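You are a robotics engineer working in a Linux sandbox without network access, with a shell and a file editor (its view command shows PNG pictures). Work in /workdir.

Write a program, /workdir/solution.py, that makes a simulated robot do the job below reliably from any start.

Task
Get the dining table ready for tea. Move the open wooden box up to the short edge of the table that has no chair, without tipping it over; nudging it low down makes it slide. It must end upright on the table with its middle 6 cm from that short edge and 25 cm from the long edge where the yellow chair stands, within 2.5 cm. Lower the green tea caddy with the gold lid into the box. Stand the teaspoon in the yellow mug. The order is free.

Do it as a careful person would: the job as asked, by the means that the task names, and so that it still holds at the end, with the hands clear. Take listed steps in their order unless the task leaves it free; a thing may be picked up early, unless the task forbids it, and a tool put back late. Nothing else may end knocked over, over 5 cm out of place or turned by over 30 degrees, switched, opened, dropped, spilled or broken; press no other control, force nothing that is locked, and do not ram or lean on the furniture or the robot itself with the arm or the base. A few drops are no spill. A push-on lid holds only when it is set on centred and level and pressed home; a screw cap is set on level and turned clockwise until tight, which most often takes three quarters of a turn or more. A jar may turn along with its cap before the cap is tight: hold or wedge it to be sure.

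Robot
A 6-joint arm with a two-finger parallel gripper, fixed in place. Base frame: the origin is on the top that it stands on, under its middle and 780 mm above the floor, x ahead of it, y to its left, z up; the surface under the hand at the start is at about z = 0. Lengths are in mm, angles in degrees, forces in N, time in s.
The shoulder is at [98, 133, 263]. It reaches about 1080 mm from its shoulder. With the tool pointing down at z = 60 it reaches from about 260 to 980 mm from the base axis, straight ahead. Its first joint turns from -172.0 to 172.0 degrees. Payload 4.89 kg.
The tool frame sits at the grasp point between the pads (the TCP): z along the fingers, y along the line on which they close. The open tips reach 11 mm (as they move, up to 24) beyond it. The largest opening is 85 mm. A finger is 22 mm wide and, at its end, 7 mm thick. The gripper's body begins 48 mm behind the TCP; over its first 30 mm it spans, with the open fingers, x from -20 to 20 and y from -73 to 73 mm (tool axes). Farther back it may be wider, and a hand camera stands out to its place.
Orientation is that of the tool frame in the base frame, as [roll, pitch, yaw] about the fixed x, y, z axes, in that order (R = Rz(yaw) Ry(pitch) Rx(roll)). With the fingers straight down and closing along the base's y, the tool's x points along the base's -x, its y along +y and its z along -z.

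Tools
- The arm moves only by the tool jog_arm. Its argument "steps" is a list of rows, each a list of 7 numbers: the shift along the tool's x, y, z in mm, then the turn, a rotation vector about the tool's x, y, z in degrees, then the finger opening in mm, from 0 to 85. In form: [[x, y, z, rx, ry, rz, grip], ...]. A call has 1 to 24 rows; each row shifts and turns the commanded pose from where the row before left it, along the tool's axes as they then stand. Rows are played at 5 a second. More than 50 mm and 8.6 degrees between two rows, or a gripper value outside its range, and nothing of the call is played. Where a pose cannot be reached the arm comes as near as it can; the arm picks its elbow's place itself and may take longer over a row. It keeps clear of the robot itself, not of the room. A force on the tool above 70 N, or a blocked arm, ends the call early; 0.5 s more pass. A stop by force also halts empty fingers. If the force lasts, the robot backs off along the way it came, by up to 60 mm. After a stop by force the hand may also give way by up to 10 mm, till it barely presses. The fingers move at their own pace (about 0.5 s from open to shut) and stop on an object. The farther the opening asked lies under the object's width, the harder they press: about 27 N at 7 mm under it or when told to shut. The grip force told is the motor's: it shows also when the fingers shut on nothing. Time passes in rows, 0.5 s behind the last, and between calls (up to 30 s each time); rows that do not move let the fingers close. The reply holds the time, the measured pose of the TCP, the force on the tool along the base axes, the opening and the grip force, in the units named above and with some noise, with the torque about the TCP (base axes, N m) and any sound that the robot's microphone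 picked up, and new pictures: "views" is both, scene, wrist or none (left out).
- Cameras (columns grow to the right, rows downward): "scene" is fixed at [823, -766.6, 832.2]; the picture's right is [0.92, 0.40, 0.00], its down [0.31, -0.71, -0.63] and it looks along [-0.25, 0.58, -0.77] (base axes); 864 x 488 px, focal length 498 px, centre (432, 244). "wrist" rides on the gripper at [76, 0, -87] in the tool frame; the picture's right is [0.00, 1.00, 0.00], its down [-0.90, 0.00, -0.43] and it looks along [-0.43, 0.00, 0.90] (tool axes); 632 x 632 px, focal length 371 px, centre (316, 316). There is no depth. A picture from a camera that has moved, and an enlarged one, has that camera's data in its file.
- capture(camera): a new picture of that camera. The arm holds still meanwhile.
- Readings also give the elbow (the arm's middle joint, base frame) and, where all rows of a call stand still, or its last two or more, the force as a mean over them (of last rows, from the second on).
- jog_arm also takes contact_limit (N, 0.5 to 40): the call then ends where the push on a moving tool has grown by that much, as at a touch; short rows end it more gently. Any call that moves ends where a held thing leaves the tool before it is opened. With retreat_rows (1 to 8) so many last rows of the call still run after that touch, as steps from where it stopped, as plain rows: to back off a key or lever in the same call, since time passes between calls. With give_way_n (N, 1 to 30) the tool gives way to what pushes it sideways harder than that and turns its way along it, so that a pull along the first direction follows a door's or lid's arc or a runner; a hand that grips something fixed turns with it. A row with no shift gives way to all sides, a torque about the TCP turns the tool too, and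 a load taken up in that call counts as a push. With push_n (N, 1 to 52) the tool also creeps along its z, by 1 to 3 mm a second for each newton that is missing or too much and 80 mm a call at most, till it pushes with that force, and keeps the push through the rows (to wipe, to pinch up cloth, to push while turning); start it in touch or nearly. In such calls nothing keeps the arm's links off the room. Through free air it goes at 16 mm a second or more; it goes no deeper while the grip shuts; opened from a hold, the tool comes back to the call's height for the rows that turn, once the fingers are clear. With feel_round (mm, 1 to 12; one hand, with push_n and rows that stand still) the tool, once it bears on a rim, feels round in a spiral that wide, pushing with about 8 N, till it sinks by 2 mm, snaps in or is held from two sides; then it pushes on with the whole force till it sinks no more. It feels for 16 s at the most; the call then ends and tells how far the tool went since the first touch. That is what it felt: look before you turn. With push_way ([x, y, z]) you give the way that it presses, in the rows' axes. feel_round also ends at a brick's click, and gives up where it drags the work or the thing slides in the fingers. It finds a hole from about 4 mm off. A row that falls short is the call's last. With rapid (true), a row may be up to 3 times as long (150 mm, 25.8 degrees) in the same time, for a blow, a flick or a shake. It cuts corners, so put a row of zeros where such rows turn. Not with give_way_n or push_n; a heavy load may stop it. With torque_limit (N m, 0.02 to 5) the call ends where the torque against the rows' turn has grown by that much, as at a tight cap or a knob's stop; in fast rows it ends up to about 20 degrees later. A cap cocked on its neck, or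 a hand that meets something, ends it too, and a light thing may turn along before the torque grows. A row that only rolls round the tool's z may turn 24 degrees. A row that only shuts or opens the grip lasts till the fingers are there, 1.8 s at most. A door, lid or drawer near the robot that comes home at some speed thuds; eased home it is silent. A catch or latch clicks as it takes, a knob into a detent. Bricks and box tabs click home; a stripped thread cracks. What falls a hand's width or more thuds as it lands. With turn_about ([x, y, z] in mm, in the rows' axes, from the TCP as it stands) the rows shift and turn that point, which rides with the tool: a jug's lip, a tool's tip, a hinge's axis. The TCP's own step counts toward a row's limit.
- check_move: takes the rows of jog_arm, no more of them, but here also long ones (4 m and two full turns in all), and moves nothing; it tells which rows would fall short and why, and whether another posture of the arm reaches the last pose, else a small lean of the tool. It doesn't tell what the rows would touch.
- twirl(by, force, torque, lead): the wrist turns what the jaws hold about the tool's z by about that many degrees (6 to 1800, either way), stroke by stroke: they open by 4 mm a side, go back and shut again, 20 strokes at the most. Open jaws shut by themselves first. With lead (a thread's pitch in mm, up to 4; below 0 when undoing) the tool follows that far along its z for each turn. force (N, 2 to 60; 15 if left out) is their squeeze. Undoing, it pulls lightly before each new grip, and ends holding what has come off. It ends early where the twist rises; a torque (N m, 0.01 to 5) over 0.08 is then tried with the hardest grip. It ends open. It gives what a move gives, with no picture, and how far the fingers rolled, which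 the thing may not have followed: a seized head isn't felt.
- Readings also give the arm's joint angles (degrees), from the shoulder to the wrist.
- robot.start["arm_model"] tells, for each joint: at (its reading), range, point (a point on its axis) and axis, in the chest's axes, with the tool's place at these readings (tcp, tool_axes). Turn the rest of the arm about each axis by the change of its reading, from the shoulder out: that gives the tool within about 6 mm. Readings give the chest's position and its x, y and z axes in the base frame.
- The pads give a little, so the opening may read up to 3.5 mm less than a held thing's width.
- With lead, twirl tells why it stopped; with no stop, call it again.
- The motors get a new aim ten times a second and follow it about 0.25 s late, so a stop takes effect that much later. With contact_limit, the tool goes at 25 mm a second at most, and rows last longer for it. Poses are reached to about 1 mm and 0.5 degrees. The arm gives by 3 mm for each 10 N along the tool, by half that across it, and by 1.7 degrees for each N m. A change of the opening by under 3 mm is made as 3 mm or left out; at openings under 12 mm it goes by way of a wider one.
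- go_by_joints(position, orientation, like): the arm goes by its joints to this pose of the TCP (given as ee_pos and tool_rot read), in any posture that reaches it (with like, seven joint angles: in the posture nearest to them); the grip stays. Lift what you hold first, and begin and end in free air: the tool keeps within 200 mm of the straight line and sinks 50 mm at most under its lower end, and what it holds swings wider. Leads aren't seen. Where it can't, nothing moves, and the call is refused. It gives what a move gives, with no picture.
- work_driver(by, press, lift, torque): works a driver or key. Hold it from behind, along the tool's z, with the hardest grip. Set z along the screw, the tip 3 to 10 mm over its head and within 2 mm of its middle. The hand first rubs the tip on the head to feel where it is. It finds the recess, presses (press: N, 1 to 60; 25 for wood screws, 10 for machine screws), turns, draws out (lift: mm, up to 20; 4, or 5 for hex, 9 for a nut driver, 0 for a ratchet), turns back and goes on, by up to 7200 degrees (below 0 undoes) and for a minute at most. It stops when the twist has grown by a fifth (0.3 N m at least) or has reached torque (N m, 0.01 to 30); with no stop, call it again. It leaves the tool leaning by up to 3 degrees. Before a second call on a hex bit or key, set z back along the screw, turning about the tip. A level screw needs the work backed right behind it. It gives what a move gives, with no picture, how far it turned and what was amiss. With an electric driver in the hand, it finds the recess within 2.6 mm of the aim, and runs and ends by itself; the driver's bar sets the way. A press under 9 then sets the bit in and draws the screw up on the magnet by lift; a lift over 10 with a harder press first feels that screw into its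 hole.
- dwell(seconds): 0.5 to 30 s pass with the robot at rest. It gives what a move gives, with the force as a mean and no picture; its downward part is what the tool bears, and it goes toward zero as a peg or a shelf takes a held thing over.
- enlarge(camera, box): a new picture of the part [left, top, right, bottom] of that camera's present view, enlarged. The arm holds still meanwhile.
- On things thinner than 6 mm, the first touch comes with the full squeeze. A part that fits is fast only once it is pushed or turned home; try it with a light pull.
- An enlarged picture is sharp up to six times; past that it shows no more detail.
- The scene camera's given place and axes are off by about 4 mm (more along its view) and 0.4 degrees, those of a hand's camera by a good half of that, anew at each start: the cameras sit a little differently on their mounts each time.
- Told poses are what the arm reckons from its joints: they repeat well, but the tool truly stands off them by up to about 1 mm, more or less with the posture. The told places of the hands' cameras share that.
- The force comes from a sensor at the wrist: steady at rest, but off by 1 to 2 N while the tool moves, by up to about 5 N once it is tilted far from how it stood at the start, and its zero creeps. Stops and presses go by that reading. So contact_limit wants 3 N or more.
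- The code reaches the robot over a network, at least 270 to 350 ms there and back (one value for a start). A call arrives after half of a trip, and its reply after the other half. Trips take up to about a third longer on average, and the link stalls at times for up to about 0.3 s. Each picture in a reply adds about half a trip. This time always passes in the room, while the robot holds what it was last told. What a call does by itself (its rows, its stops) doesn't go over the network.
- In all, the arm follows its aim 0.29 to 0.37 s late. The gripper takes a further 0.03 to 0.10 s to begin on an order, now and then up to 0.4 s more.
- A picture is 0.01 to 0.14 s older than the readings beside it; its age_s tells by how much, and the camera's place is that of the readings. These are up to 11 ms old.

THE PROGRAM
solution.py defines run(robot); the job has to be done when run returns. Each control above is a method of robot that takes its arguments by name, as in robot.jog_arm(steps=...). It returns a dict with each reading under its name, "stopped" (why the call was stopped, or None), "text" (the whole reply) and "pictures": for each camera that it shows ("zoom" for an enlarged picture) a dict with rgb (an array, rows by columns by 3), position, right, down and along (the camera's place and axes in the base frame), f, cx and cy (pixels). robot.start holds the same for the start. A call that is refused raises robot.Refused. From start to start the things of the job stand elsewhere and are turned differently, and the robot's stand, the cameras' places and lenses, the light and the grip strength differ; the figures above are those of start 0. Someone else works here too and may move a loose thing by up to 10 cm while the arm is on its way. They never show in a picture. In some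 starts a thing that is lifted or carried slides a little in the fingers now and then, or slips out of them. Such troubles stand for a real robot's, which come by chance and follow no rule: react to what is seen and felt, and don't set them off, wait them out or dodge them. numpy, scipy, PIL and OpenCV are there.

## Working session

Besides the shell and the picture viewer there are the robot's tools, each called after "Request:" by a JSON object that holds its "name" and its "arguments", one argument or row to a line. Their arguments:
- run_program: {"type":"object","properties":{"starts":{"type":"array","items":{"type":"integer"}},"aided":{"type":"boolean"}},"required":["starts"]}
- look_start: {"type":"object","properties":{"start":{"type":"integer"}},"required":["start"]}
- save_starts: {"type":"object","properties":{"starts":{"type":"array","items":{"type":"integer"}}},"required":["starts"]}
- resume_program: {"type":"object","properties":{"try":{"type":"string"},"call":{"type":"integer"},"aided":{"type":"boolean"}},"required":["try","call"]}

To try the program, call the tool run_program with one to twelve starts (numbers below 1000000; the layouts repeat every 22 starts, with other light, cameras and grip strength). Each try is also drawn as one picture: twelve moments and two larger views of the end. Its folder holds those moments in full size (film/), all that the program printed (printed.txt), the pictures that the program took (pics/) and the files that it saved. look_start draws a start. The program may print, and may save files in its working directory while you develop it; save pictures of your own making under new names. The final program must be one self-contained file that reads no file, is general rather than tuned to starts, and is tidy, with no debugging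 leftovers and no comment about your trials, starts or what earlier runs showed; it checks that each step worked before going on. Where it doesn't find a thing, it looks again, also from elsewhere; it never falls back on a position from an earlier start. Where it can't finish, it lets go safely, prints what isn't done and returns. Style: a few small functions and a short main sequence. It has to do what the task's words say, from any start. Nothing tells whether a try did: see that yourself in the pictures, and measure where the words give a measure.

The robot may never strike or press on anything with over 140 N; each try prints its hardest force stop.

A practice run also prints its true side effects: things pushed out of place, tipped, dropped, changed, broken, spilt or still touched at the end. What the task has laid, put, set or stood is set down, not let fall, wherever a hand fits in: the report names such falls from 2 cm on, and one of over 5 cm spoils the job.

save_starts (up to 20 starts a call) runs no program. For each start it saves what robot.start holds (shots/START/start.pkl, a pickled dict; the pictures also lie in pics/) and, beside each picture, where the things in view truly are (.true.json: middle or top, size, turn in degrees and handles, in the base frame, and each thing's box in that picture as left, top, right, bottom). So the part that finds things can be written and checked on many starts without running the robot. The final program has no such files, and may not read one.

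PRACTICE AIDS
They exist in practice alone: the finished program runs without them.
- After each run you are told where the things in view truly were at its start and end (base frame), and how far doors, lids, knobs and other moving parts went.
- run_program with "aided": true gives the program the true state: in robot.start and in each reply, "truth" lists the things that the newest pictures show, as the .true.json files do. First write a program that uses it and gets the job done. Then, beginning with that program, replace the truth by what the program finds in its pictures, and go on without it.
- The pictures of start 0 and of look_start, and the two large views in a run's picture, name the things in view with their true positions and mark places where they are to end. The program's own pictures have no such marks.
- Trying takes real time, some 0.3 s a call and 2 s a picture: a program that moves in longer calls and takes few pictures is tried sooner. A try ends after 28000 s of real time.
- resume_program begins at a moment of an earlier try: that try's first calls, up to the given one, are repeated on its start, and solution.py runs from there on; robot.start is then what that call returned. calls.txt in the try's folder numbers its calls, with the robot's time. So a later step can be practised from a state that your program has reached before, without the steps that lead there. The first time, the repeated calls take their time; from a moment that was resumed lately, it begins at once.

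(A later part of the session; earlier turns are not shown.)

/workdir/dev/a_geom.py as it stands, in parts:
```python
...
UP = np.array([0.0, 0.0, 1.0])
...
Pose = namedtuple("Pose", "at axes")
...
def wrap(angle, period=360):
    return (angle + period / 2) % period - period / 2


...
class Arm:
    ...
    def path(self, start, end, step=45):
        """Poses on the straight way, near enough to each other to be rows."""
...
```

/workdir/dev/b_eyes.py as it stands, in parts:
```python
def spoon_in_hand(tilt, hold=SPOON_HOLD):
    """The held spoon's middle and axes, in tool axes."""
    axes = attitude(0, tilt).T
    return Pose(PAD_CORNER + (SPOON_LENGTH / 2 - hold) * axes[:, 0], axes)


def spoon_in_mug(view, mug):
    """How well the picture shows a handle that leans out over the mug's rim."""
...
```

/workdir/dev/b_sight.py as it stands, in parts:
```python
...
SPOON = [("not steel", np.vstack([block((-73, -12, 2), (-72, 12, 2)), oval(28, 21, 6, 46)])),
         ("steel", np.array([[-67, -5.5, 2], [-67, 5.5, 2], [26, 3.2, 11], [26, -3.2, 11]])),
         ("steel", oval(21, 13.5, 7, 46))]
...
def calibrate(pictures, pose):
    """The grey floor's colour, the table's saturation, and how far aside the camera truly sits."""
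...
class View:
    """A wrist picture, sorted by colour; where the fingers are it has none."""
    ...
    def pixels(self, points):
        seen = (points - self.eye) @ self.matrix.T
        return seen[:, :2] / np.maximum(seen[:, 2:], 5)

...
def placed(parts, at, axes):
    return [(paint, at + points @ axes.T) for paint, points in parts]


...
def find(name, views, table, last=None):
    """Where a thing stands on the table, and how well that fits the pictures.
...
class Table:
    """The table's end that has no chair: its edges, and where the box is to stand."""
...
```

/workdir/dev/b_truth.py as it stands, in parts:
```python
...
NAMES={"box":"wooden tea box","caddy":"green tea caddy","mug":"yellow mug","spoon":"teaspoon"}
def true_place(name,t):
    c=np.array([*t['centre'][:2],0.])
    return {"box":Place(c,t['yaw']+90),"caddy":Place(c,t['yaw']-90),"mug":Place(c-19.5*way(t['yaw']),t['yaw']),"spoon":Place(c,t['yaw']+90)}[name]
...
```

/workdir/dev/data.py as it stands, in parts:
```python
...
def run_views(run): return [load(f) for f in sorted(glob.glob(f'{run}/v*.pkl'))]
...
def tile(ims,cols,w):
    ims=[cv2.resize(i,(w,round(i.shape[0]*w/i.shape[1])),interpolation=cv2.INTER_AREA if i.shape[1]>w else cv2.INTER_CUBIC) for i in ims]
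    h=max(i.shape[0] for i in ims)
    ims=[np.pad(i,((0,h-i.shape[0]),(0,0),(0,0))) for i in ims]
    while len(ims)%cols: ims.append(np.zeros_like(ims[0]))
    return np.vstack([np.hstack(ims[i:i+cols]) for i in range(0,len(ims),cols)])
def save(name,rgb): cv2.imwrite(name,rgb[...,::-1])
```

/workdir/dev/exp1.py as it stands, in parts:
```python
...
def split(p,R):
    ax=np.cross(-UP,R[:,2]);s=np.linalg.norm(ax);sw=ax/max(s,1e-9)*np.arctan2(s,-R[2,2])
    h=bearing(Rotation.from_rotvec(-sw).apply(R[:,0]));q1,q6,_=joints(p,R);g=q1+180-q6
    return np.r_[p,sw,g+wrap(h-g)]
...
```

```bash
cd /workdir && ls runs | tail -8; for s in 1 15; do echo "#### $s"; cat runs/015_start$s/printed.txt; cut -c1-150 runs/015_start$s/log.txt | head -110; done
```

```text
014_start18
014_start19
014_start8
014_start9
015_start1
015_start15
015_start21
015_start7
#### 1
Trouble: there is no room at the mug.
Trouble: the spoon does not show in the mug.
Trouble: the arm fell short of its aim.
Trouble: the arm fell short of its aim.
Trouble: the spoon is nowhere to be seen.
Trouble: the arm fell short of its aim.
Trouble: the arm fell short of its aim.
Trouble: the spoon is nowhere to be seen.
Trouble: the arm fell short of its aim.
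Trouble: the arm fell short of its aim.
Not done: stand the teaspoon in the mug
v01 survey 5.0 [251.6, -526.4, 520.3] 85.3
v02 survey 8.8 [518.7, -320.5, 520.2] 85.3
v03 survey 12.7 [619.0, 0.1, 519.3] 85.3
v04 survey 16.6 [519.0, 321.1, 519.7] 85.3
v05 survey 20.3 [251.5, 525.5, 519.6] 85.3
     find mug [761.5 -87.4] -44.9 q0.92
     find box [ 586.3 -499. ] 44.6 q0.95
     find caddy [ 306.2 -477.6] -71.1 q0.86
     find spoon [ 503.7 -345.7] 164.2 q0.73
v06 inspect mug<stand_spoon 31.3 [792.6, -88.2, 257.4] 85.3
     find mug [763.5 -86. ] -45.8 q0.94
     spoon_in_mug 0.07
v07 stayed spoon<approach<pick_spoon<stand_spoon 37.7 [536.4, -356.1, 133.7] 31.9
     find spoon [ 505.9 -344.9] 164.4 q0.85
     feel False left [ 0.7 -0.5  0.1] F[0.5, 0.1, 0.8] w31.9
v08 stayed spoon<approach<pick_spoon<stand_spoon 45.5 [539.3, -354.5, 37.1] 31.9
     find spoon [ 506.3 -344.9] 164.4 q0.80
     feel True left [-0.6 -0.4  6.1] F[1.0, -0.2, 1.5] w31.9
v09 held_spoon<new<stand_spoon 58.5 [640.5, -70.5, 221.2] 10.7
     held_spoon (0,) -> (np.int64(-6), 10)
v10 stayed mug<approach<stand_spoon 63.5 [769.9, -77.9, 230.7] 10.7
     find mug [763.5 -86. ] -45.8 q0.00
v11 inspect mug<approach<stand_spoon 68.4 [793.1, -89.6, 259.9] 10.7
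     find mug [706.7 -78.4] -36.9 q0.71
     spoon_in_mug 0.21
== stand_spoon False
     feel True left [1.1 0.6 5.1] F[0.9, -0.3, 0.5] w10.7
== let_go True
v12 survey 91.2 [252.2, -526.6, 520.2] 85.3
v13 survey 95.0 [520.0, -321.6, 520.2] 85.3
v14 survey 98.8 [619.2, -0.4, 521.4] 85.3
v15 survey 102.7 [518.3, 321.2, 517.9] 85.3
v16 survey 106.5 [251.9, 526.6, 520.9] 85.3
     find mug [761.8 -87.7] -45.8 q0.92
     find box [ 586.2 -499.6] 44.7 q0.95
     find caddy [ 306.3 -477.4] -70.6 q0.86
     find spoon [ 505.  -346.9] 163.5 q0.77
== survey True
v17 inspect box<lower_caddy 118.8 [613.1, -517.6, 256.5] 85.3
     find box [ 589.  -499.4] 45.0 q0.95
v18 inspect caddy<pick_caddy<lower_caddy 124.1 [320.2, -503.5, 259.8] 85.3
     find caddy [ 307.2 -477.2] -71.3 q0.94
v19 stayed caddy<approach<pick_caddy<lower_caddy 127.1 [306.9, -477.5, 140.1] 85.3
     find caddy [ 307.3 -477.2] -71.2 q0.84
     feel False left [ 0.4  0.5 -0.3] F[0.1, -0.6, 0.5] w85.3
v20 stayed caddy<approach<pick_caddy<lower_caddy 133.5 [307.7, -476.7, 74.7] 85.3
     find caddy [ 308.2 -479.3] -71.1 q0.78
v21 pick_caddy<lower_caddy 138.7 [307.8, -476.8, 180.3] 75.7
v22 stayed box<approach<lower_caddy 143.5 [589.0, -500.1, 184.4] 75.7
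     find box [ 589.2 -499.5] 45.0 q0.65
     feel False left [-0.1  0.1 -0.5] F[-0.2, -1.1, -1.5] w75.7
v23 stayed box<approach<lower_caddy 150.1 [589.1, -499.4, 115.5] 75.7
     find box [ 589.2 -499.5] 45.0 q0.65
     feel True left [-0.4  0.2 10. ] F[0.2, -1.0, -0.9] w75.7
v24 inspect caddy<lower_caddy 161.9 [611.2, -520.3, 260.4] 85.3
     find caddy [ 588.3 -500.4] -45.4 q0.99
== lower_caddy True
v25 inspect box<slide_box 166.0 [611.1, -520.3, 260.3] 85.3
     find box [ 589.1 -499.5] 45.0 q0.73
v26 stayed box<approach<slide_box 172.7 [680.7, -407.0, 142.6] 60.3
     find box [ 587.1 -500.5] 45.2 q0.65
     feel False left [ 0.5 -0.2  0.2] F[0.2, -0.2, -0.9] w60.3
v27 stayed box<approach<slide_box 180.9 [678.9, -408.8, 33.2] 60.3
     find box [ 605.1 -480. ] 32.3 q0.83
v28 inspect box<approach<slide_box 189.3 [607.9, -520.4, 260.4] 85.3
     find box [ 588.9 -499.4] 44.9 q0.73
v29 stayed box<approach<slide_box 194.3 [681.3, -408.0, 143.2] 85.3
     find box [ 587.2 -500.3] 44.7 q0.65
     feel False left [ 0.2  0.2 -0.6] F[-0.3, 0.1, 0.9] w85.3
v30 stayed box<approach<slide_box 202.8 [679.5, -409.1, 32.4] 85.3
     find box [ 588.1 -499.4] 44.6 q0.99
     feel False left [-0.9  0.9  1.2] F[1.4, 0.5, 0.1] w85.3
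v31 inspect box<slide_box 217.3 [532.4, -594.6, 260.0] 85.3
     find box [ 514.2 -571. ] 43.1 q0.73
v32 stayed box<approach<slide_box 222.1 [456.4, -509.3, 143.2] 60.3
     find box [ 514.6 -571.1] 43.1 q0.79
     feel False left [-0.1  1.2 -0.1] F[0.5, -0.4, 0.0] w60.3
v33 stayed box<approach<slide_box 230.3 [456.7, -508.2, 32.9] 60.3
     find box [ 516.8 -547.8] 24.6 q0.79
v34 inspect box<approach<slide_box 236.9 [533.9, -595.4, 259.5] 85.3
     find box [ 514.6 -570.1] 43.0 q0.73
v35 stayed box<approach<slide_box 240.2 [456.8, -508.0, 143.4] 85.3
     find box [ 514.6 -570.1] 43.0 q0.80
     feel False left [ 0.1 -0.1 -0.2] F[1.0, 0.2, -0.6] w85.3
v36 stayed box<approach<slide_box 248.3 [457.0, -508.5, 32.8] 85.3
     find box [ 510.  -563.9] 38.0 q0.90
     feel False left [-0.2  0.2  0.1] F[-1.2, 0.6, 0.3] w85.3
v37 inspect box<slide_box 258.1 [550.3, -611.4, 259.6] 85.3
     find box [ 530.8 -588.5] 43.5 q0.73
== slide_box True
v38 survey 264.1 [251.5, -523.6, 519.4] 85.3
v39 survey 267.9 [518.8, -320.5, 520.5] 85.3
v40 survey 271.6 [620.0, -0.4, 520.8] 85.3
v41 survey 275.5 [518.7, 320.6, 519.2] 85.3
v42 survey 279.3 [250.5, 524.9, 519.5] 85.3
     find mug [761.6 -87.4] -46.1 q0.90
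     find box [ 529.7 -587.3] 43.0 q0.74
     find caddy [ 535.8 -593.6] 132.6 q0.69
     find spoon [ 505.  -346.6] 163.7 q0.73
== survey True
v43 inspect mug 289.2 [790.4, -93.0, 261.1] 85.3
     find mug [763.7 -85.9] -45.9 q0.95
     spoon_in_mug 0.11
== inspect True
v44 inspect mug<stand_spoon 293.3 [793.4, -89.7, 259.9] 85.3
     find mug [763.5 -85.7] -45.8 q0.95
     spoon_in_mug 0.12
v45 stayed spoon<approach<pick_spoon<stand_spoon 299.5 [549.5, -359.9, 137.4] 32.5
     find spoon [ 506.1 -345.8] 163.6 q0.66
     feel False left [-0.2 -0.4  0.3] F[-0.2, -0.8, 0.2] w32.5
#### 15
Trouble: the spoon did not come to stand on the mug's floor.
Trouble: the spoon did not come to stand on the mug's floor.
Trouble: the spoon is nowhere to be seen.
Trouble: the arm fell short of its aim.
Trouble: the arm fell short of its aim.
Not done: stand the teaspoon in the mug
v01 survey 4.9 [251.1, -527.0, 519.7] 85.1
v02 survey 8.7 [518.8, -320.3, 520.3] 85.1
v03 survey 12.5 [618.4, 0.3, 519.7] 85.1
v04 survey 16.2 [518.1, 320.7, 520.9] 85.1
v05 survey 20.1 [251.1, 525.9, 519.5] 85.1
     find box [ 541.8 -152. ] -134.9 q0.96
     find spoon [ 855.8 -302.7] 41.4 q0.63
     find mug [835.8 -13.1] -45.7 q0.93
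     find caddy [ 293.7 -473.4] -163.7 q0.86
v06 inspect mug<stand_spoon 31.0 [867.2, -11.2, 258.6] 85.1
     find mug [836.1 -12. ] -45.1 q0.93
     spoon_in_mug 0.10
v07 stayed spoon<approach<pick_spoon<stand_spoon 39.2 [819.7, -334.4, 135.6] 32.0
     find spoon [ 854.  -307.4] 41.0 q0.62
     feel False left [ 0.  -0.5  0.4] F[-0.6, 0.3, -0.3] w32.0
v08 stayed spoon<approach<pick_spoon<stand_spoon 46.8 [818.6, -338.7, 39.8] 32.0
     find spoon [ 853.7 -307.8] 40.7 q0.65
     feel True left [ 0.4 -0.3  5.8] F[-0.9, 0.2, -0.2] w32.0
v09 held_spoon<new<stand_spoon 61.1 [711.9, -9.5, 232.5] 10.9
     held_spoon (30,) -> (np.int64(40), 2)
v10 stayed mug<approach<stand_spoon 64.5 [853.7, -12.1, 257.7] 10.9
     find mug [837.4 -12.4] -45.1 q0.90
     feel False left [-0.4 -0.3  0.4] F[-0.6, 0.0, -1.4] w10.9
v11 stayed mug<approach<stand_spoon 71.8 [853.8, -13.0, 171.1] 10.9
     find mug [836.6 -12.8] -45.0 q0.91
     feel False left [ 0.9  0.  -0.1] F[-0.6, -0.1, -1.4] w10.9
== stand_spoon False
     feel True left [-0.2 -1.6  4.7] F[-0.5, 0.3, 0.4] w10.9
== let_go True
v12 survey 106.0 [252.0, -526.2, 520.6] 85.1
v13 survey 109.8 [518.8, -321.1, 519.1] 85.1
v14 survey 113.5 [619.6, -0.0, 521.1] 85.1
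v15 survey 117.3 [518.0, 321.0, 520.2] 85.1
v16 survey 121.1 [250.7, 525.1, 520.6] 85.1
     find box [ 542.4 -151.9] 45.5 q0.94
     find spoon [ 857.  -306.4] 42.3 q0.65
     find mug [836. -14.] -45.0 q0.93
     find caddy [ 294.  -473.1] -163.8 q0.86
== survey True
v17 inspect box<lower_caddy 130.5 [569.7, -161.1, 258.2] 85.1
     find box [ 542.  -151.3] 45.0 q0.93
v18 inspect caddy<pick_caddy<lower_caddy 136.3 [308.1, -500.4, 259.7] 85.1
     find caddy [ 294.  -474.4] -165.8 q0.93
v19 stayed caddy<approach<pick_caddy<lower_caddy 141.5 [293.3, -474.9, 139.9] 85.1
     find caddy [ 289.4 -474.9] -165.6 q0.87
     feel False left [ 1.1 -0.1 -0.3] F[-0.2, -0.7, 0.3] w85.1
v20 stayed caddy<approach<pick_caddy<lower_caddy 147.8 [290.5, -475.0, 74.7] 85.1
     find caddy [ 289.4 -474.9] -165.6 q0.80
v21 pick_caddy<lower_caddy 153.0 [290.0, -474.7, 180.0] 75.6
v22 stayed box<approach<lower_caddy 158.7 [541.2, -150.4, 185.8] 75.6
     find box [ 542.3 -152.2] 44.9 q0.66
     feel False left [-0.  -0.6 -0.7] F[-0.8, -0.2, -1.1] w75.6
v23 stayed box<approach<lower_caddy 165.3 [542.3, -152.8, 115.3] 75.6
     find box [ 542.4 -152.8] 45.1 q0.66
     feel True left [ 0.3 -0.7 10.2] F[-0.1, -0.3, -1.4] w75.6
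v24 inspect caddy<lower_caddy 177.4 [570.9, -161.9, 259.7] 85.1
     find caddy [ 545.9 -151.5] -45.4 q0.98
== lower_caddy True
v25 inspect box<slide_box 181.5 [571.0, -161.9, 259.7] 85.1
     find box [ 542.3 -151. ] 45.1 q0.73
v26 stayed box<approach<slide_box 188.9 [634.2, -58.3, 143.5] 60.4
     find box [ 539.8 -154.1] 45.0 q0.62
     feel False left [ 0.1  0.7 -0.4] F[-0.4, -1.2, 0.0] w60.4
v27 stayed box<approach<slide_box 197.2 [631.5, -61.9, 32.6] 60.4
     find box [ 544.3 -149.4] 44.6 q0.96
     feel False left [ 0.9 -0.3 -0.5] F[0.6, 0.5, 0.4] w60.4
v28 inspect box<slide_box 216.1 [418.9, -314.3, 260.4] 85.1
     find box [ 398.8 -294.4] -136.0 q0.73
v29 stayed box<approach<slide_box 222.8 [492.0, -203.7, 142.8] 60.4
     find box [ 396.6 -296.4] -136.1 q0.61
     feel False left [-0.6  0.6  0.4] F[-0.5, -0.9, -0.8] w60.4
v30 stayed box<approach<slide_box 233.4 [337.4, -235.0, 33.4] 60.4
     find box [ 360.4 -293.4] -119.3 q0.74
v31 inspect box<approach<slide_box 239.9 [419.7, -316.2, 259.3] 85.1
     find box [ 399.5 -293.6] 43.9 q0.73
v32 stayed box<approach<slide_box 245.0 [492.6, -204.0, 142.6] 85.1
     find box [ 395.9 -296.1] 44.1 q0.61
     feel False left [-0.5  0.1  0.8] F[0.3, -0.9, -0.4] w85.1
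v33 stayed box<approach<slide_box 255.6 [336.6, -235.3, 33.8] 85.1
     find box [ 363.1 -292.8] 61.6 q0.79
     feel False left [-0.3  0.2 -0.1] F[-0.7, -0.4, -1.3] w85.1
v34 inspect box<slide_box 276.5 [627.3, -534.9, 260.5] 85.1
     find box [ 608.9 -512.2] 43.8 q0.73
== slide_box True
v35 survey 282.4 [251.4, -525.9, 519.7] 85.1
v36 survey 286.3 [517.8, -320.5, 519.6] 85.1
v37 survey 290.0 [620.4, -0.2, 520.0] 85.1
v38 survey 293.8 [518.5, 321.2, 519.6] 85.1
v39 survey 297.6 [251.2, 525.4, 519.8] 85.1
     find box [ 606.5 -511.6] 43.6 q0.78
     find spoon [ 856.6 -306.8] 42.5 q0.66
     find mug [835.4 -14. ] -45.5 q0.93
     find caddy [ 619.  -515.5] 132.6 q0.66
== survey True
v40 inspect mug 307.6 [866.5, -12.7, 259.2] 85.1
     find mug [836.5 -12.1] -46.0 q0.92
     spoon_in_mug 0.16
== inspect True
v41 inspect mug<stand_spoon 311.7 [866.5, -12.4, 260.5] 85.1
     find mug [836.4 -11.9] -45.8 q0.92
     spoon_in_mug 0.12
v42 stayed spoon<approach<pick_spoon<stand_spoon 319.8 [821.6, -339.2, 135.8] 32.0
     find spoon [ 855.3 -310.8] 41.4 q0.62
     feel False left [ 0.1 -0.2 -0.1] F[-0.4, 0.2, -0.7] w32.0
v43 stayed spoon<approach<pick_spoon<stand_spoon 327.5 [820.1, -342.0, 39.3] 32.0
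     find spoon [ 854.8 -311.2] 41.5 q0.63
     feel True left [ 0.6 -0.2  5.8] F[-1.0, 0.8, 0.4] w32.3
v44 held_spoon<new<stand_spoon 341.4 [715.6, -8.9, 234.9] 10.9
     held_spoon (30,) -> (np.int64(40), 2)
v45 stayed mug<approach<stand_spoon 344.9 [852.7, -12.4, 257.8] 10.9
```

```bash
cd /workdir && cat dev/data.py dev/ev.py dev/show.py dev/b_truth.py; cat > dev/pics.py <<'E'
import sys, pickle, cv2, numpy as np
def load(p):
    d = pickle.load(open(p,'rb')); d['pic']['rgb'] = cv2.imdecode(d['pic']['png'], 1); return d
if __name__ == '__main__':
    ims=[]
    for a in sys.argv[1:]:
        r, vs = a.split(':')
        for v in vs.split(','):
            d = load(f'/workdir/runs/{r.split("_")[0]}_start{r.split("_")[1]}/v{int(v):02d}.pkl')
            im = d['pic']['rgb'][..., ::-1].copy(); im = cv2.resize(im, (420,420), interpolation=cv2.INTER_AREA)
            cv2.putText(im, f"{r} v{v} {d['tag']}", (4,14), 0, .45, (255,255,255), 1); ims.append(im)
    while len(ims)%4 and len(ims)>4: ims.append(np.zeros_like(ims[0]))
    rows=[np.hstack(ims[i:i+4]) for i in range(0,len(ims),4)]
    cv2.imwrite('/tmp/m.png', np.vstack(rows))
E
python3 dev/pics.py 015_1:9,10,11,27,33,36 015_15:9,10,11,30,33,40
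```

```text
import glob,pickle,cv2,numpy as np,os
def load(f):
    d=pickle.load(open(f,'rb'));d['pic']=dict(d['pic']);d['pic']['rgb']=cv2.imdecode(d['pic'].pop('png'),1);d['file']=f
    return d
def run_views(run): return [load(f) for f in sorted(glob.glob(f'{run}/v*.pkl'))]
RUNS=sorted(glob.glob('runs/007_start*')+glob.glob('runs/008_start*'))
def tile(ims,cols,w):
    ims=[cv2.resize(i,(w,round(i.shape[0]*w/i.shape[1])),interpolation=cv2.INTER_AREA if i.shape[1]>w else cv2.INTER_CUBIC) for i in ims]
    h=max(i.shape[0] for i in ims)
    ims=[np.pad(i,((0,h-i.shape[0]),(0,0),(0,0))) for i in ims]
    while len(ims)%cols: ims.append(np.zeros_like(ims[0]))
    return np.vstack([np.hstack(ims[i:i+cols]) for i in range(0,len(ims),cols)])
def save(name,rgb): cv2.imwrite(name,rgb[...,::-1])
import sys,time;sys.path.insert(0,'dev')
from data import *
from types import SimpleNamespace as NS
exec(open('dev/a_geom.py').read());exec(open('dev/b_truth.py').read());exec(open('dev/b_sight.py').read())
PIVOT=np.array([60.,0,263])
def view(v,light): return View(v['pic'],Pose(*v['pose']),v['width'],light)
def err(name,p,v):
    t=true_place(name,v['truth'][NAMES[name]])
    return p.at-t.at,wrap(p.yaw-t.yaw,180 if name=='box' else 360)
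def setup(r):
    V=run_views(r);light=calibrate([v['pic'] for v in V[:4]],Pose(*V[3]['pose']));views=[view(v,light) for v in V[:4]]
    return V,light,views,Table(views,PIVOT)
if __name__=='__main__':
  for r in RUNS:
    t0=time.time();V,light,views,table=setup(r);t1=time.time()
    g=np.array([*V[0]['truth']['yellow mug']['centre'][:2],0])+[-233,-489,0]
    s=f"{r[-7:]} goal {((table.goal.at-g)@turn('z',-46.4))[:2].round()} {wrap(table.goal.yaw,180):.1f} {(table.limits-table.ways@(g-[286,-626,0])).round()}"
    for name in SHAPES:
        p,q=find(name,views,table);d,a=err(name,p,V[3]);s+=f" {name} {d[:2].round(1)} {a:.1f} q{q:.2f}"
    print(s,f'{t1-t0:.1f}s {time.time()-t1:.1f}s')
exec(open("dev/ev.py").read().split("if __na"+"me")[0])
def overlay(v,vw,name,p,col=(0,255,255),im=None):
    im=v['pic']['rgb'].copy() if im is None else im
    if p is not None:
      for paint,pts in SHAPES[name]:
        if paint.startswith('not'): continue
        h=cv2.convexHull(np.int32(np.clip(vw.pixels(p.at+pts@turn('z',p.yaw).T),-3000,3000)*16));cv2.polylines(im,[h],True,col,2,cv2.LINE_AA,4)
    return im
def shade(im,vw):
    m=vw.colours.sum(0)<.5;im[m]=im[m]//2+[60,0,60];return im
if __name__=='__main__':
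    ims=[];cache={}
    for f in sys.argv[1:]:
        r,n=f.split('/');r='runs/'+r
        if r not in cache: cache[r]=setup(r)
        V,light,views,table=cache[r];v=V[int(n)-1];vw=view(v,light);name=v['tag'].split()[1]
        p,q=find(name,[vw],table);im=overlay(v,vw,name,p);im=overlay(v,vw,name,true_place(name,v['truth'][NAMES[name]]),(0,255,0),im)
        ims.append(shade(im,vw))
    save('/tmp/m.png',tile(ims,4,440))


import pickle
NAMES={"box":"wooden tea box","caddy":"green tea caddy","mug":"yellow mug","spoon":"teaspoon"}
def true_place(name,t):
    c=np.array([*t['centre'][:2],0.])
    return {"box":Place(c,t['yaw']+90),"caddy":Place(c,t['yaw']-90),"mug":Place(c-19.5*way(t['yaw']),t['yaw']),"spoon":Place(c,t['yaw']+90)}[name]
class Eyes:
    def __init__(s,robot,arm):
        s.robot,s.arm,s.things,s.n=robot,arm,{},0
        s.T={t['name']:t for t in robot.start['truth']}
        s.goal=Place(np.array([*s.T['yellow mug']['centre'][:2],0.])+[-233,-489,0],43.6)
    def snap(s,tag):
        r=s.robot.capture(camera='wrist');s.n+=1
        old=dict(s.T);s.T.update({t['name']:t for t in r['truth']})
        pic=dict(r['pictures']['wrist']);rgb=pic.pop('rgb');pic['png']=cv2.imencode('.jpg',rgb,[1,98])[1]
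        pickle.dump(dict(pic=pic,truth=s.T,tag=tag,pose=tuple(s.arm.pose),width=s.arm.width,known={k:tuple(v) for k,v in s.things.items()}),open(f'v{s.n:02d}.pkl','wb'))
        ch=[f"{k}:{t['centre']} y{t['yaw']} t{t['tilt']}" for k,n in NAMES.items() for t in [s.T[n]] if np.abs(np.subtract(t['centre'],old[n]['centre'])).max()>2]
        print(s.n,tag,s.arm.state['clock'],s.arm.state['ee_pos'],s.arm.width,*ch,file=open('log.txt','a'))
    def survey(s):
        s.arm.grip(OPEN)
        for az in (-70,-35,0,35)[::1 if bearing(s.arm.pose.at)<-17 else -1]:
            s.arm.travel(Pose(s.arm.pivot*[1,1,0]+560*way(az)+520*UP,attitude(az+180)),s.things);s.snap('survey')
        s.things={k:true_place(k,s.T[n]) for k,n in NAMES.items()}
    def stayed(s,name,tol):
        s.snap('stayed '+name);old=s.things[name];new=s.things[name]=true_place(name,s.T[NAMES[name]])
        return gap(old.at,new.at)<tol
    def inspect(s,name):
        at=s.things[name].at;az=bearing(at-s.arm.pivot)
        for back in range(20,300,20):
            pose=Pose(at-back*way(az)+260*UP,attitude(az+180))
            if s.arm.reaches(pose): break
        s.arm.grip(OPEN);s.arm.travel(pose,s.things);s.snap('inspect '+name);s.things[name]=true_place(name,s.T[NAMES[name]])
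    def shift_box(s,after):
        if 'caddy' in s.things and in_box(s.things['caddy'],s.things['box']): s.things['caddy']=Place(after.at,after.yaw+90)
        s.things['box']=after
```

View /tmp/m.png

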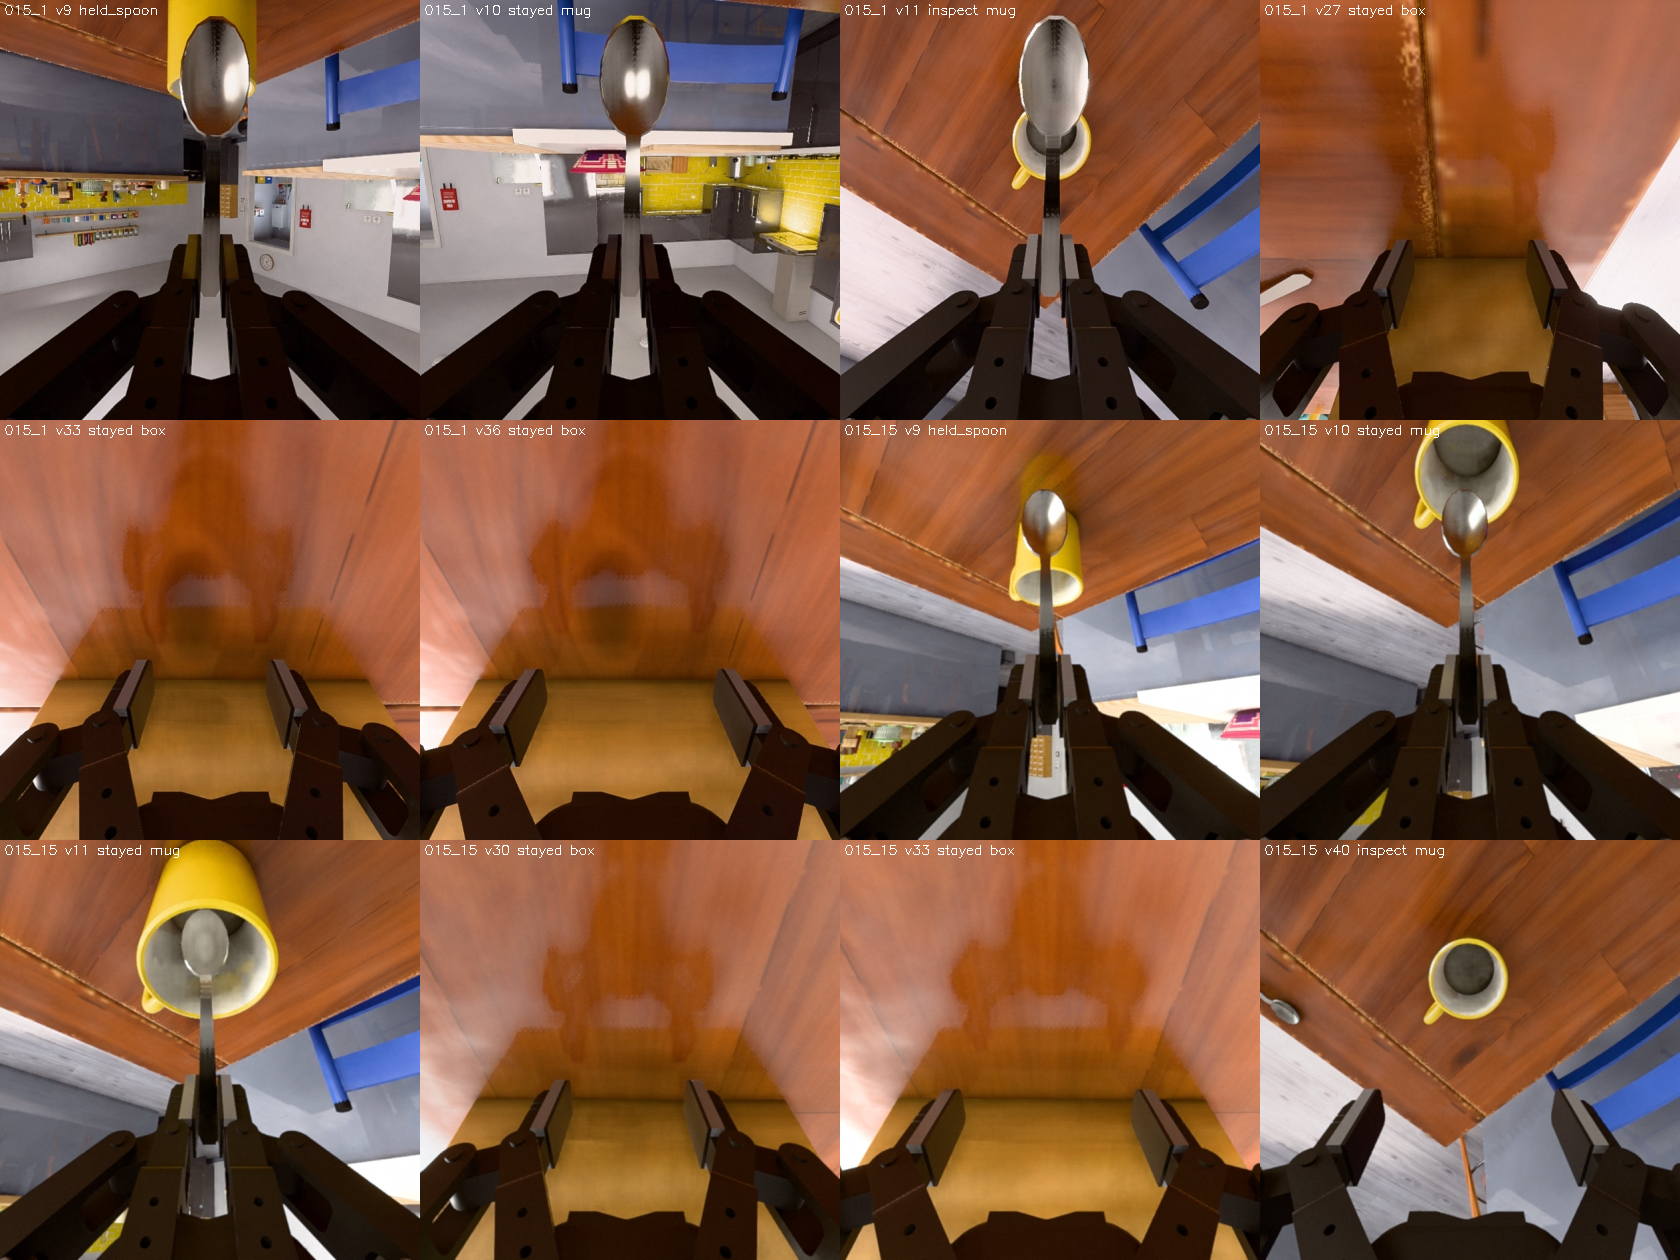

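```bash
cd /workdir && grep -H "held_spoon (" runs/015_start*/log.txt; cat > dev/ev.py <<'E'
import sys,time;sys.path.insert(0,'dev')
from data import *
from types import SimpleNamespace as NS
exec(open('dev/a_geom.py').read());exec(open('dev/b_truth.py').read().split('class Eyes')[0]);exec(open('dev/b_sight.py').read());exec(open('dev/b_eyes.py').read())
PIVOT=np.array([60.,0,263])
def view(v,light): return View(v['pic'],Pose(*v['pose']),v['width'],light)
def err(name,p,v):
    t=true_place(name,v['truth'][NAMES[name]])
    return p.at-t.at,wrap(p.yaw-t.yaw,180 if name=='box' else 360)
def setup(r):
    V=run_views(r);n=next(i for i,v in enumerate(V+[{'tag':''}]) if v['tag']!='survey')
    light=calibrate([v['pic'] for v in V[:n]],Pose(*V[n-1]['pose']));views=[view(v,light) for v in V[:n]]
    return V,light,views,Table(views,PIVOT)
def draw(im,vw,parts,col):
    for paint,pts in parts:
        if paint.startswith('not'): continue
        h=cv2.convexHull(np.int32(np.clip(vw.pixels(pts),-3000,3000)*16));cv2.polylines(im,[h],True,col,1,cv2.LINE_AA,4)
    return im
E
cat > dev/hs.py <<'E'
exec(open('dev/ev.py').read())
import re
ims=[]
for r in sorted(glob.glob('runs/015_start*')):
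    V,light,views,table=setup(r)
    L=re.findall(r'held_spoon \((-?\d+),\) -> \((?:np.int64\()?(-?\d+)\)?, (\d+)\)',open(r+'/log.txt').read())
    for v,l in zip([v for v in V if v['tag']=='held_spoon'],L):
        vw=view(v,light);P=Pose(*v['pose']);im=v['pic']['rgb'].copy()
        for grip,col in (((int(l[0]),22),(0,255,0)),((int(l[1]),int(l[2])),(255,0,0))):
            at,axes=spoon_in_hand(*grip);draw(im,vw,placed(SPOON,P.at+P.axes@at,P.axes@axes),col)
        t=v['truth']['teaspoon'];print(r,l,(np.array(t['centre'])-P.at)@P.axes,spoon_in_hand(int(l[0]))[0],t['tilt'],t['yaw'])
        ims.append(im[:480,200:432])
save('/tmp/m.png',tile(ims,7,232))
E
python3 dev/hs.py
```

```text
runs/015_start1/log.txt:     held_spoon (0,) -> (np.int64(-6), 10)
runs/015_start1/log.txt:     held_spoon (30,) -> (30, 22)
runs/015_start15/log.txt:     held_spoon (30,) -> (np.int64(40), 2)
runs/015_start15/log.txt:     held_spoon (30,) -> (np.int64(40), 2)
runs/015_start15/log.txt:     held_spoon (30,) -> (30, 22)
runs/015_start21/log.txt:     held_spoon (30,) -> (30, 22)
runs/015_start7/log.txt:     held_spoon (10,) -> (10, 22)
runs/015_start1 ('0', '-6', '10') [33.6680589   0.43994499 19.18354134] [34.  0. 23.] 70 83.0
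runs/015_start1 ('30', '30', '22') [31.10034048  0.11835106 41.25669419] [27.97114317  0.         45.5       ] 70 83.0
runs/015_start15 ('30', '40', '2') [30.10158513 -1.17817131 41.99781524] [27.97114317  0.         45.5       ] 71 90.0
runs/015_start15 ('30', '40', '2') [30.43197987 -2.03434169 42.18217698] [27.97114317  0.         45.5       ] 70 89.0
runs/015_start15 ('30', '30', '22') [31.56668539 -2.1368134  42.17995261] [27.97114317  0.         45.5       ] 70 89.0
runs/015_start21 ('30', '30', '22') [28.89703105 -0.94415377 41.17195854] [27.97114317  0.         45.5       ] 70 85.0
runs/015_start7 ('10', '10', '22') [32.66452768  0.33647182 26.18024863] [33.31634889  0.         30.814168  ] 70 83.0
```

View /tmp/m.png

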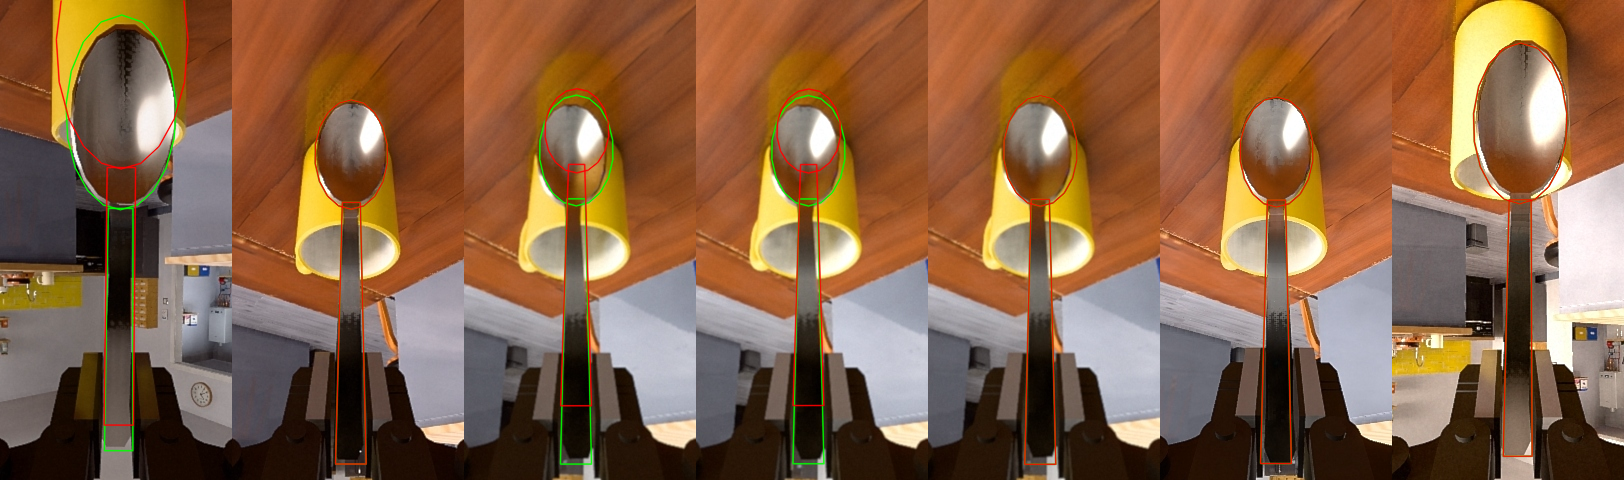

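```bash
cd /workdir && cat > dev/sm.py <<'E'
exec(open('dev/ev.py').read())
ims=[]
for r in sorted(glob.glob('runs/015_start*')):
    V,light,views,table=setup(r);n=[0,0]
    for v in V:
        if v['tag']!='inspect mug' or v['width']<80: continue
        vw=view(v,light);p,q=find('mug',[vw],table);inside=v['truth']['teaspoon']['centre'][2]>40
        n[inside]+=1
        if n[inside]>(3 if inside else 1): continue
        c=vw.pixels(p.at[None]+92*UP)[0].astype(int)
        im=v['pic']['rgb'][max(c[1]-110,0):c[1]+110,c[0]-110:c[0]+110].copy();im=cv2.resize(im,(400,400),interpolation=cv2.INTER_CUBIC)
        cv2.putText(im,f"{v['file'][-16:-4]} {inside} {spoon_in_mug(vw,p):.2f}",(4,14),0,.5,(255,255,255),1);ims.append(im)
save('/tmp/m.png',tile(ims,4,400))
E
python3 dev/sm.py
```

```text
(no output)
```

View /tmp/m.png

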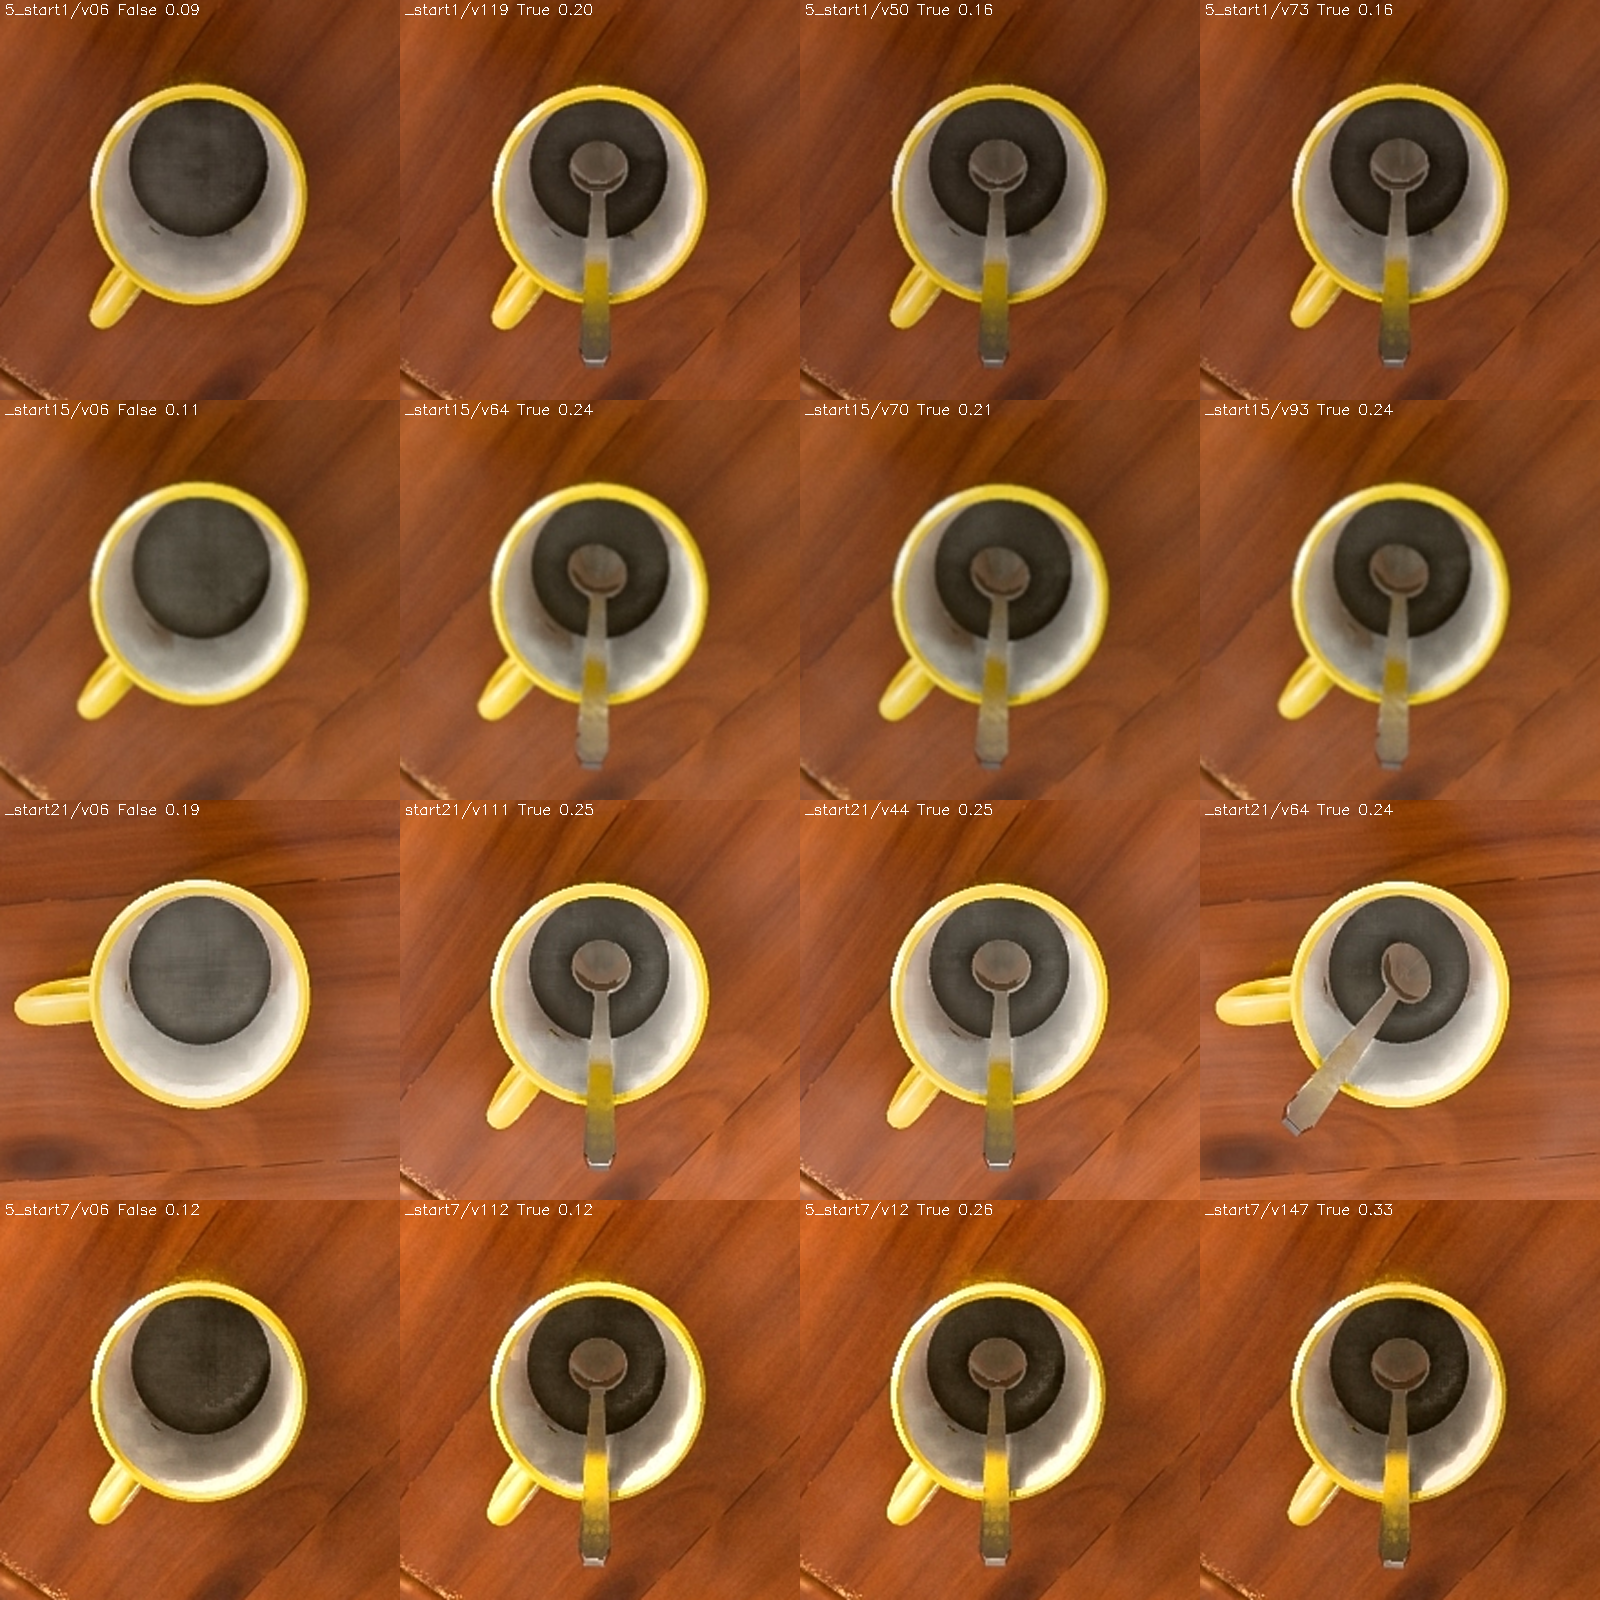

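```bash
cd /workdir && cat runs/015_start21/printed.txt | head -8; cut -c1-130 runs/015_start21/log.txt | grep -v survey | sed -n 1,75p; echo; cat runs/015_start7/printed.txt | head -3;  cut -c1-130 runs/015_start7/log.txt | grep -v survey | sed -n 20,42p
```

```text
Trouble: the fingertips did not find the table.
Trouble: the caddy cannot be handled there.
Trouble: there is no room to push the box.
Trouble: there is no room to push the box.
Trouble: there is no room to push the box.
Trouble: the spoon is nowhere to be seen.
Trouble: the arm fell short of its aim.
Trouble: there is no room to push the box.
     find caddy [ 361.8 -569.3] 149.6 q0.81
     find mug [906.1 -82. ] -44.7 q0.91
     find box [ 855.6 -431.3] 45.4 q0.92
     find spoon [ 760.8 -257.4] -168.9 q0.72
v06 inspect mug<stand_spoon 30.5 [930.5, -60.9, 258.0] 85.2
     find mug [903.2 -83.9] -46.1 q0.95
     spoon_in_mug 0.16
v07 stayed spoon<approach<pick_spoon<stand_spoon 35.9 [807.0, -248.9, 135.0] 32.0
     find spoon [ 759.6 -259.1] -168.8 q0.75
     feel False left [-0.8  0.1 -1.1] F[-0.3, 2.2, -0.8] w32.0
v08 stayed spoon<approach<pick_spoon<stand_spoon 43.4 [804.9, -250.0, 38.3] 32.0
     find spoon [ 759.6 -259.1] -168.8 q-0.90
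v09 inspect spoon<approach<pick_spoon<stand_spoon 50.3 [788.0, -269.0, 260.5] 85.2
     find spoon [ 699.4 -316.8] -166.3 q0.86
v10 stayed spoon<approach<pick_spoon<stand_spoon 54.1 [744.8, -305.7, 135.4] 85.2
     find spoon [ 698.5 -317.6] -165.9 q0.78
     feel False left [ 0.4  0.7 -0.5] F[0.1, 1.8, -0.3] w85.2
v11 stayed spoon<approach<pick_spoon<stand_spoon 61.6 [744.5, -305.5, 38.9] 85.2
     find spoon [ 698.9 -318.1] -166.2 q0.70
     feel False left [-0.9 -1.1  1.1] F[0.2, 2.8, -0.6] w85.2
== stand_spoon False
== let_go True
     find caddy [ 361.8 -568.8] 149.9 q0.81
     find mug [905.8 -81.8] -45.0 q0.91
     find box [ 856.1 -431.1] -134.7 q0.95
     find spoon [ 701.6 -315.7] -165.9 q0.67
v17 inspect box<lower_caddy 101.2 [792.7, -398.2, 256.8] 85.2
     find box [ 857.1 -433. ] 45.2 q0.94
== lower_caddy False
== let_go True
     find caddy [ 362.1 -569.3] 149.8 q0.82
     find mug [906.3 -81.9] -43.9 q0.91
     find box [ 856.2 -431. ] 45.6 q0.95
     find spoon [ 701.8 -315.8] -166.5 q0.66
v23 inspect box<slide_box 138.7 [798.4, -396.3, 261.4] 85.2
     find box [ 857.3 -432.9] 45.1 q0.92
v24 stayed box<approach<slide_box 145.9 [943.5, -336.2, 159.5] 60.4
     find box [ 858.2 -432.9] 44.5 q0.97
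     feel False left [-0.2 -0.5 -0.5] F[-2.7, 1.8, -0.6] w60.4
v25 stayed box<approach<slide_box 153.9 [945.1, -337.2, 48.7] 60.4
     find box [ 858.2 -432.9] 44.5 q0.99
     feel False left [-0.2 -0.1  0.4] F[-1.5, 2.3, 0.4] w60.4
v26 inspect box<slide_box 177.4 [709.5, -575.0, 260.0] 85.2
     find box [ 688.5 -597.8] 43.7 q0.96
== slide_box False
== let_go True
     find caddy [ 362. -569.] 149.5 q0.82
     find mug [905.4 -82.1] -43.3 q0.90
     find box [ 688.1 -592.2] 44.3 q0.93
     find spoon [ 700.7 -315.6] -166.2 q0.71
     find caddy [ 361.9 -569.1] 148.7 q0.81
     find mug [905.4 -81.8] -43.0 q0.90
     find box [ 688.7 -592.8] 43.8 q0.92
     find spoon [ 700.3 -316.1] -166.0 q0.72
v37 inspect mug 234.5 [928.2, -62.1, 258.5] 85.2
     find mug [903.5 -83.8] -46.2 q0.96
     spoon_in_mug 0.22
== inspect True
v38 inspect mug<stand_spoon 239.7 [933.6, -87.0, 259.8] 85.2
     find mug [904.3 -81.8] -46.3 q0.96
     spoon_in_mug 0.08
v39 stayed spoon<approach<pick_spoon<stand_spoon 245.4 [744.9, -303.5, 134.9] 32.5
     find spoon [ 698.9 -317.9] -166.3 q0.77
     feel False left [-0.2  0.1  0.7] F[1.1, 2.3, -0.7] w32.5
v40 stayed spoon<approach<pick_spoon<stand_spoon 252.8 [744.3, -306.6, 40.1] 32.5
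     find spoon [ 699. -318.] -166.3 q0.67
     feel True left [ 0.2 -0.   6.3] F[0.8, 2.2, -0.2] w32.5
v41 held_spoon<new<stand_spoon 265.3 [782.6, -69.7, 235.1] 10.9
     held_spoon (30,) -> (30, 22)
v42 stayed mug<approach<stand_spoon 268.7 [911.9, -83.3, 235.6] 10.9
     find mug [903.9 -82.1] -46.1 q0.93
     feel False left [0.3 0.2 0.3] F[-2.9, 0.0, -0.1] w10.9
v43 stayed mug<approach<stand_spoon 275.6 [911.9, -82.7, 148.4] 10.9
     find mug [902.6 -83.6] -45.4 q0.93
     feel True left [ 0.8 -0.2 20.2] F[-2.8, 0.2, -0.1] w10.9

Trouble: the spoon does not show in the mug.
Trouble: the arm fell short of its aim.
Trouble: the caddy has slid in the fingers.
     find mug [830.2 -85.4] -45.7 q0.87
     feel True left [ 0.3 -0.3 20.3] F[-1.3, -1.6, 0.0] w10.8
v12 inspect mug<stand_spoon 82.1 [860.6, -88.3, 260.5] 85.2
     find mug [832.2 -83.2] -7.7 q0.76
     spoon_in_mug 0.14
== stand_spoon False
== let_go True
     find mug [830.2 -80.7] -47.1 q0.72
     find spoon [ 715.5 -502.9] 137.0 q0.09
     find caddy [ 339.6 -547.4] -176.3 q0.72
     find box [ 638.5 -520.9] 44.9 q0.85
     find spoon [ 649.1 -565.6] -113.4 q0.07
v24 inspect box<lower_caddy 141.5 [661.1, -539.3, 261.2] 85.2
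     find box [ 640.9 -523.9] -134.7 q0.85
v25 inspect caddy<pick_caddy<lower_caddy 146.6 [353.7, -574.0, 258.6] 85.2
     find caddy [ 340.2 -548.5] -175.3 q0.95
v26 stayed caddy<approach<pick_caddy<lower_caddy 150.7 [340.4, -548.7, 139.8] 85.2
     find caddy [ 342.4 -549.4] -175.2 q0.90
     feel False left [-0.8 -0.  -0.2] F[-0.3, 0.1, 0.0] w85.2
v27 stayed caddy<approach<pick_caddy<lower_caddy 156.9 [341.6, -549.4, 74.8] 85.2
     find caddy [ 342.9 -549.5] -175.3 q0.77
v28 pick_caddy<lower_caddy 161.8 [341.6, -548.7, 179.9] 75.5
== lower_caddy False
```

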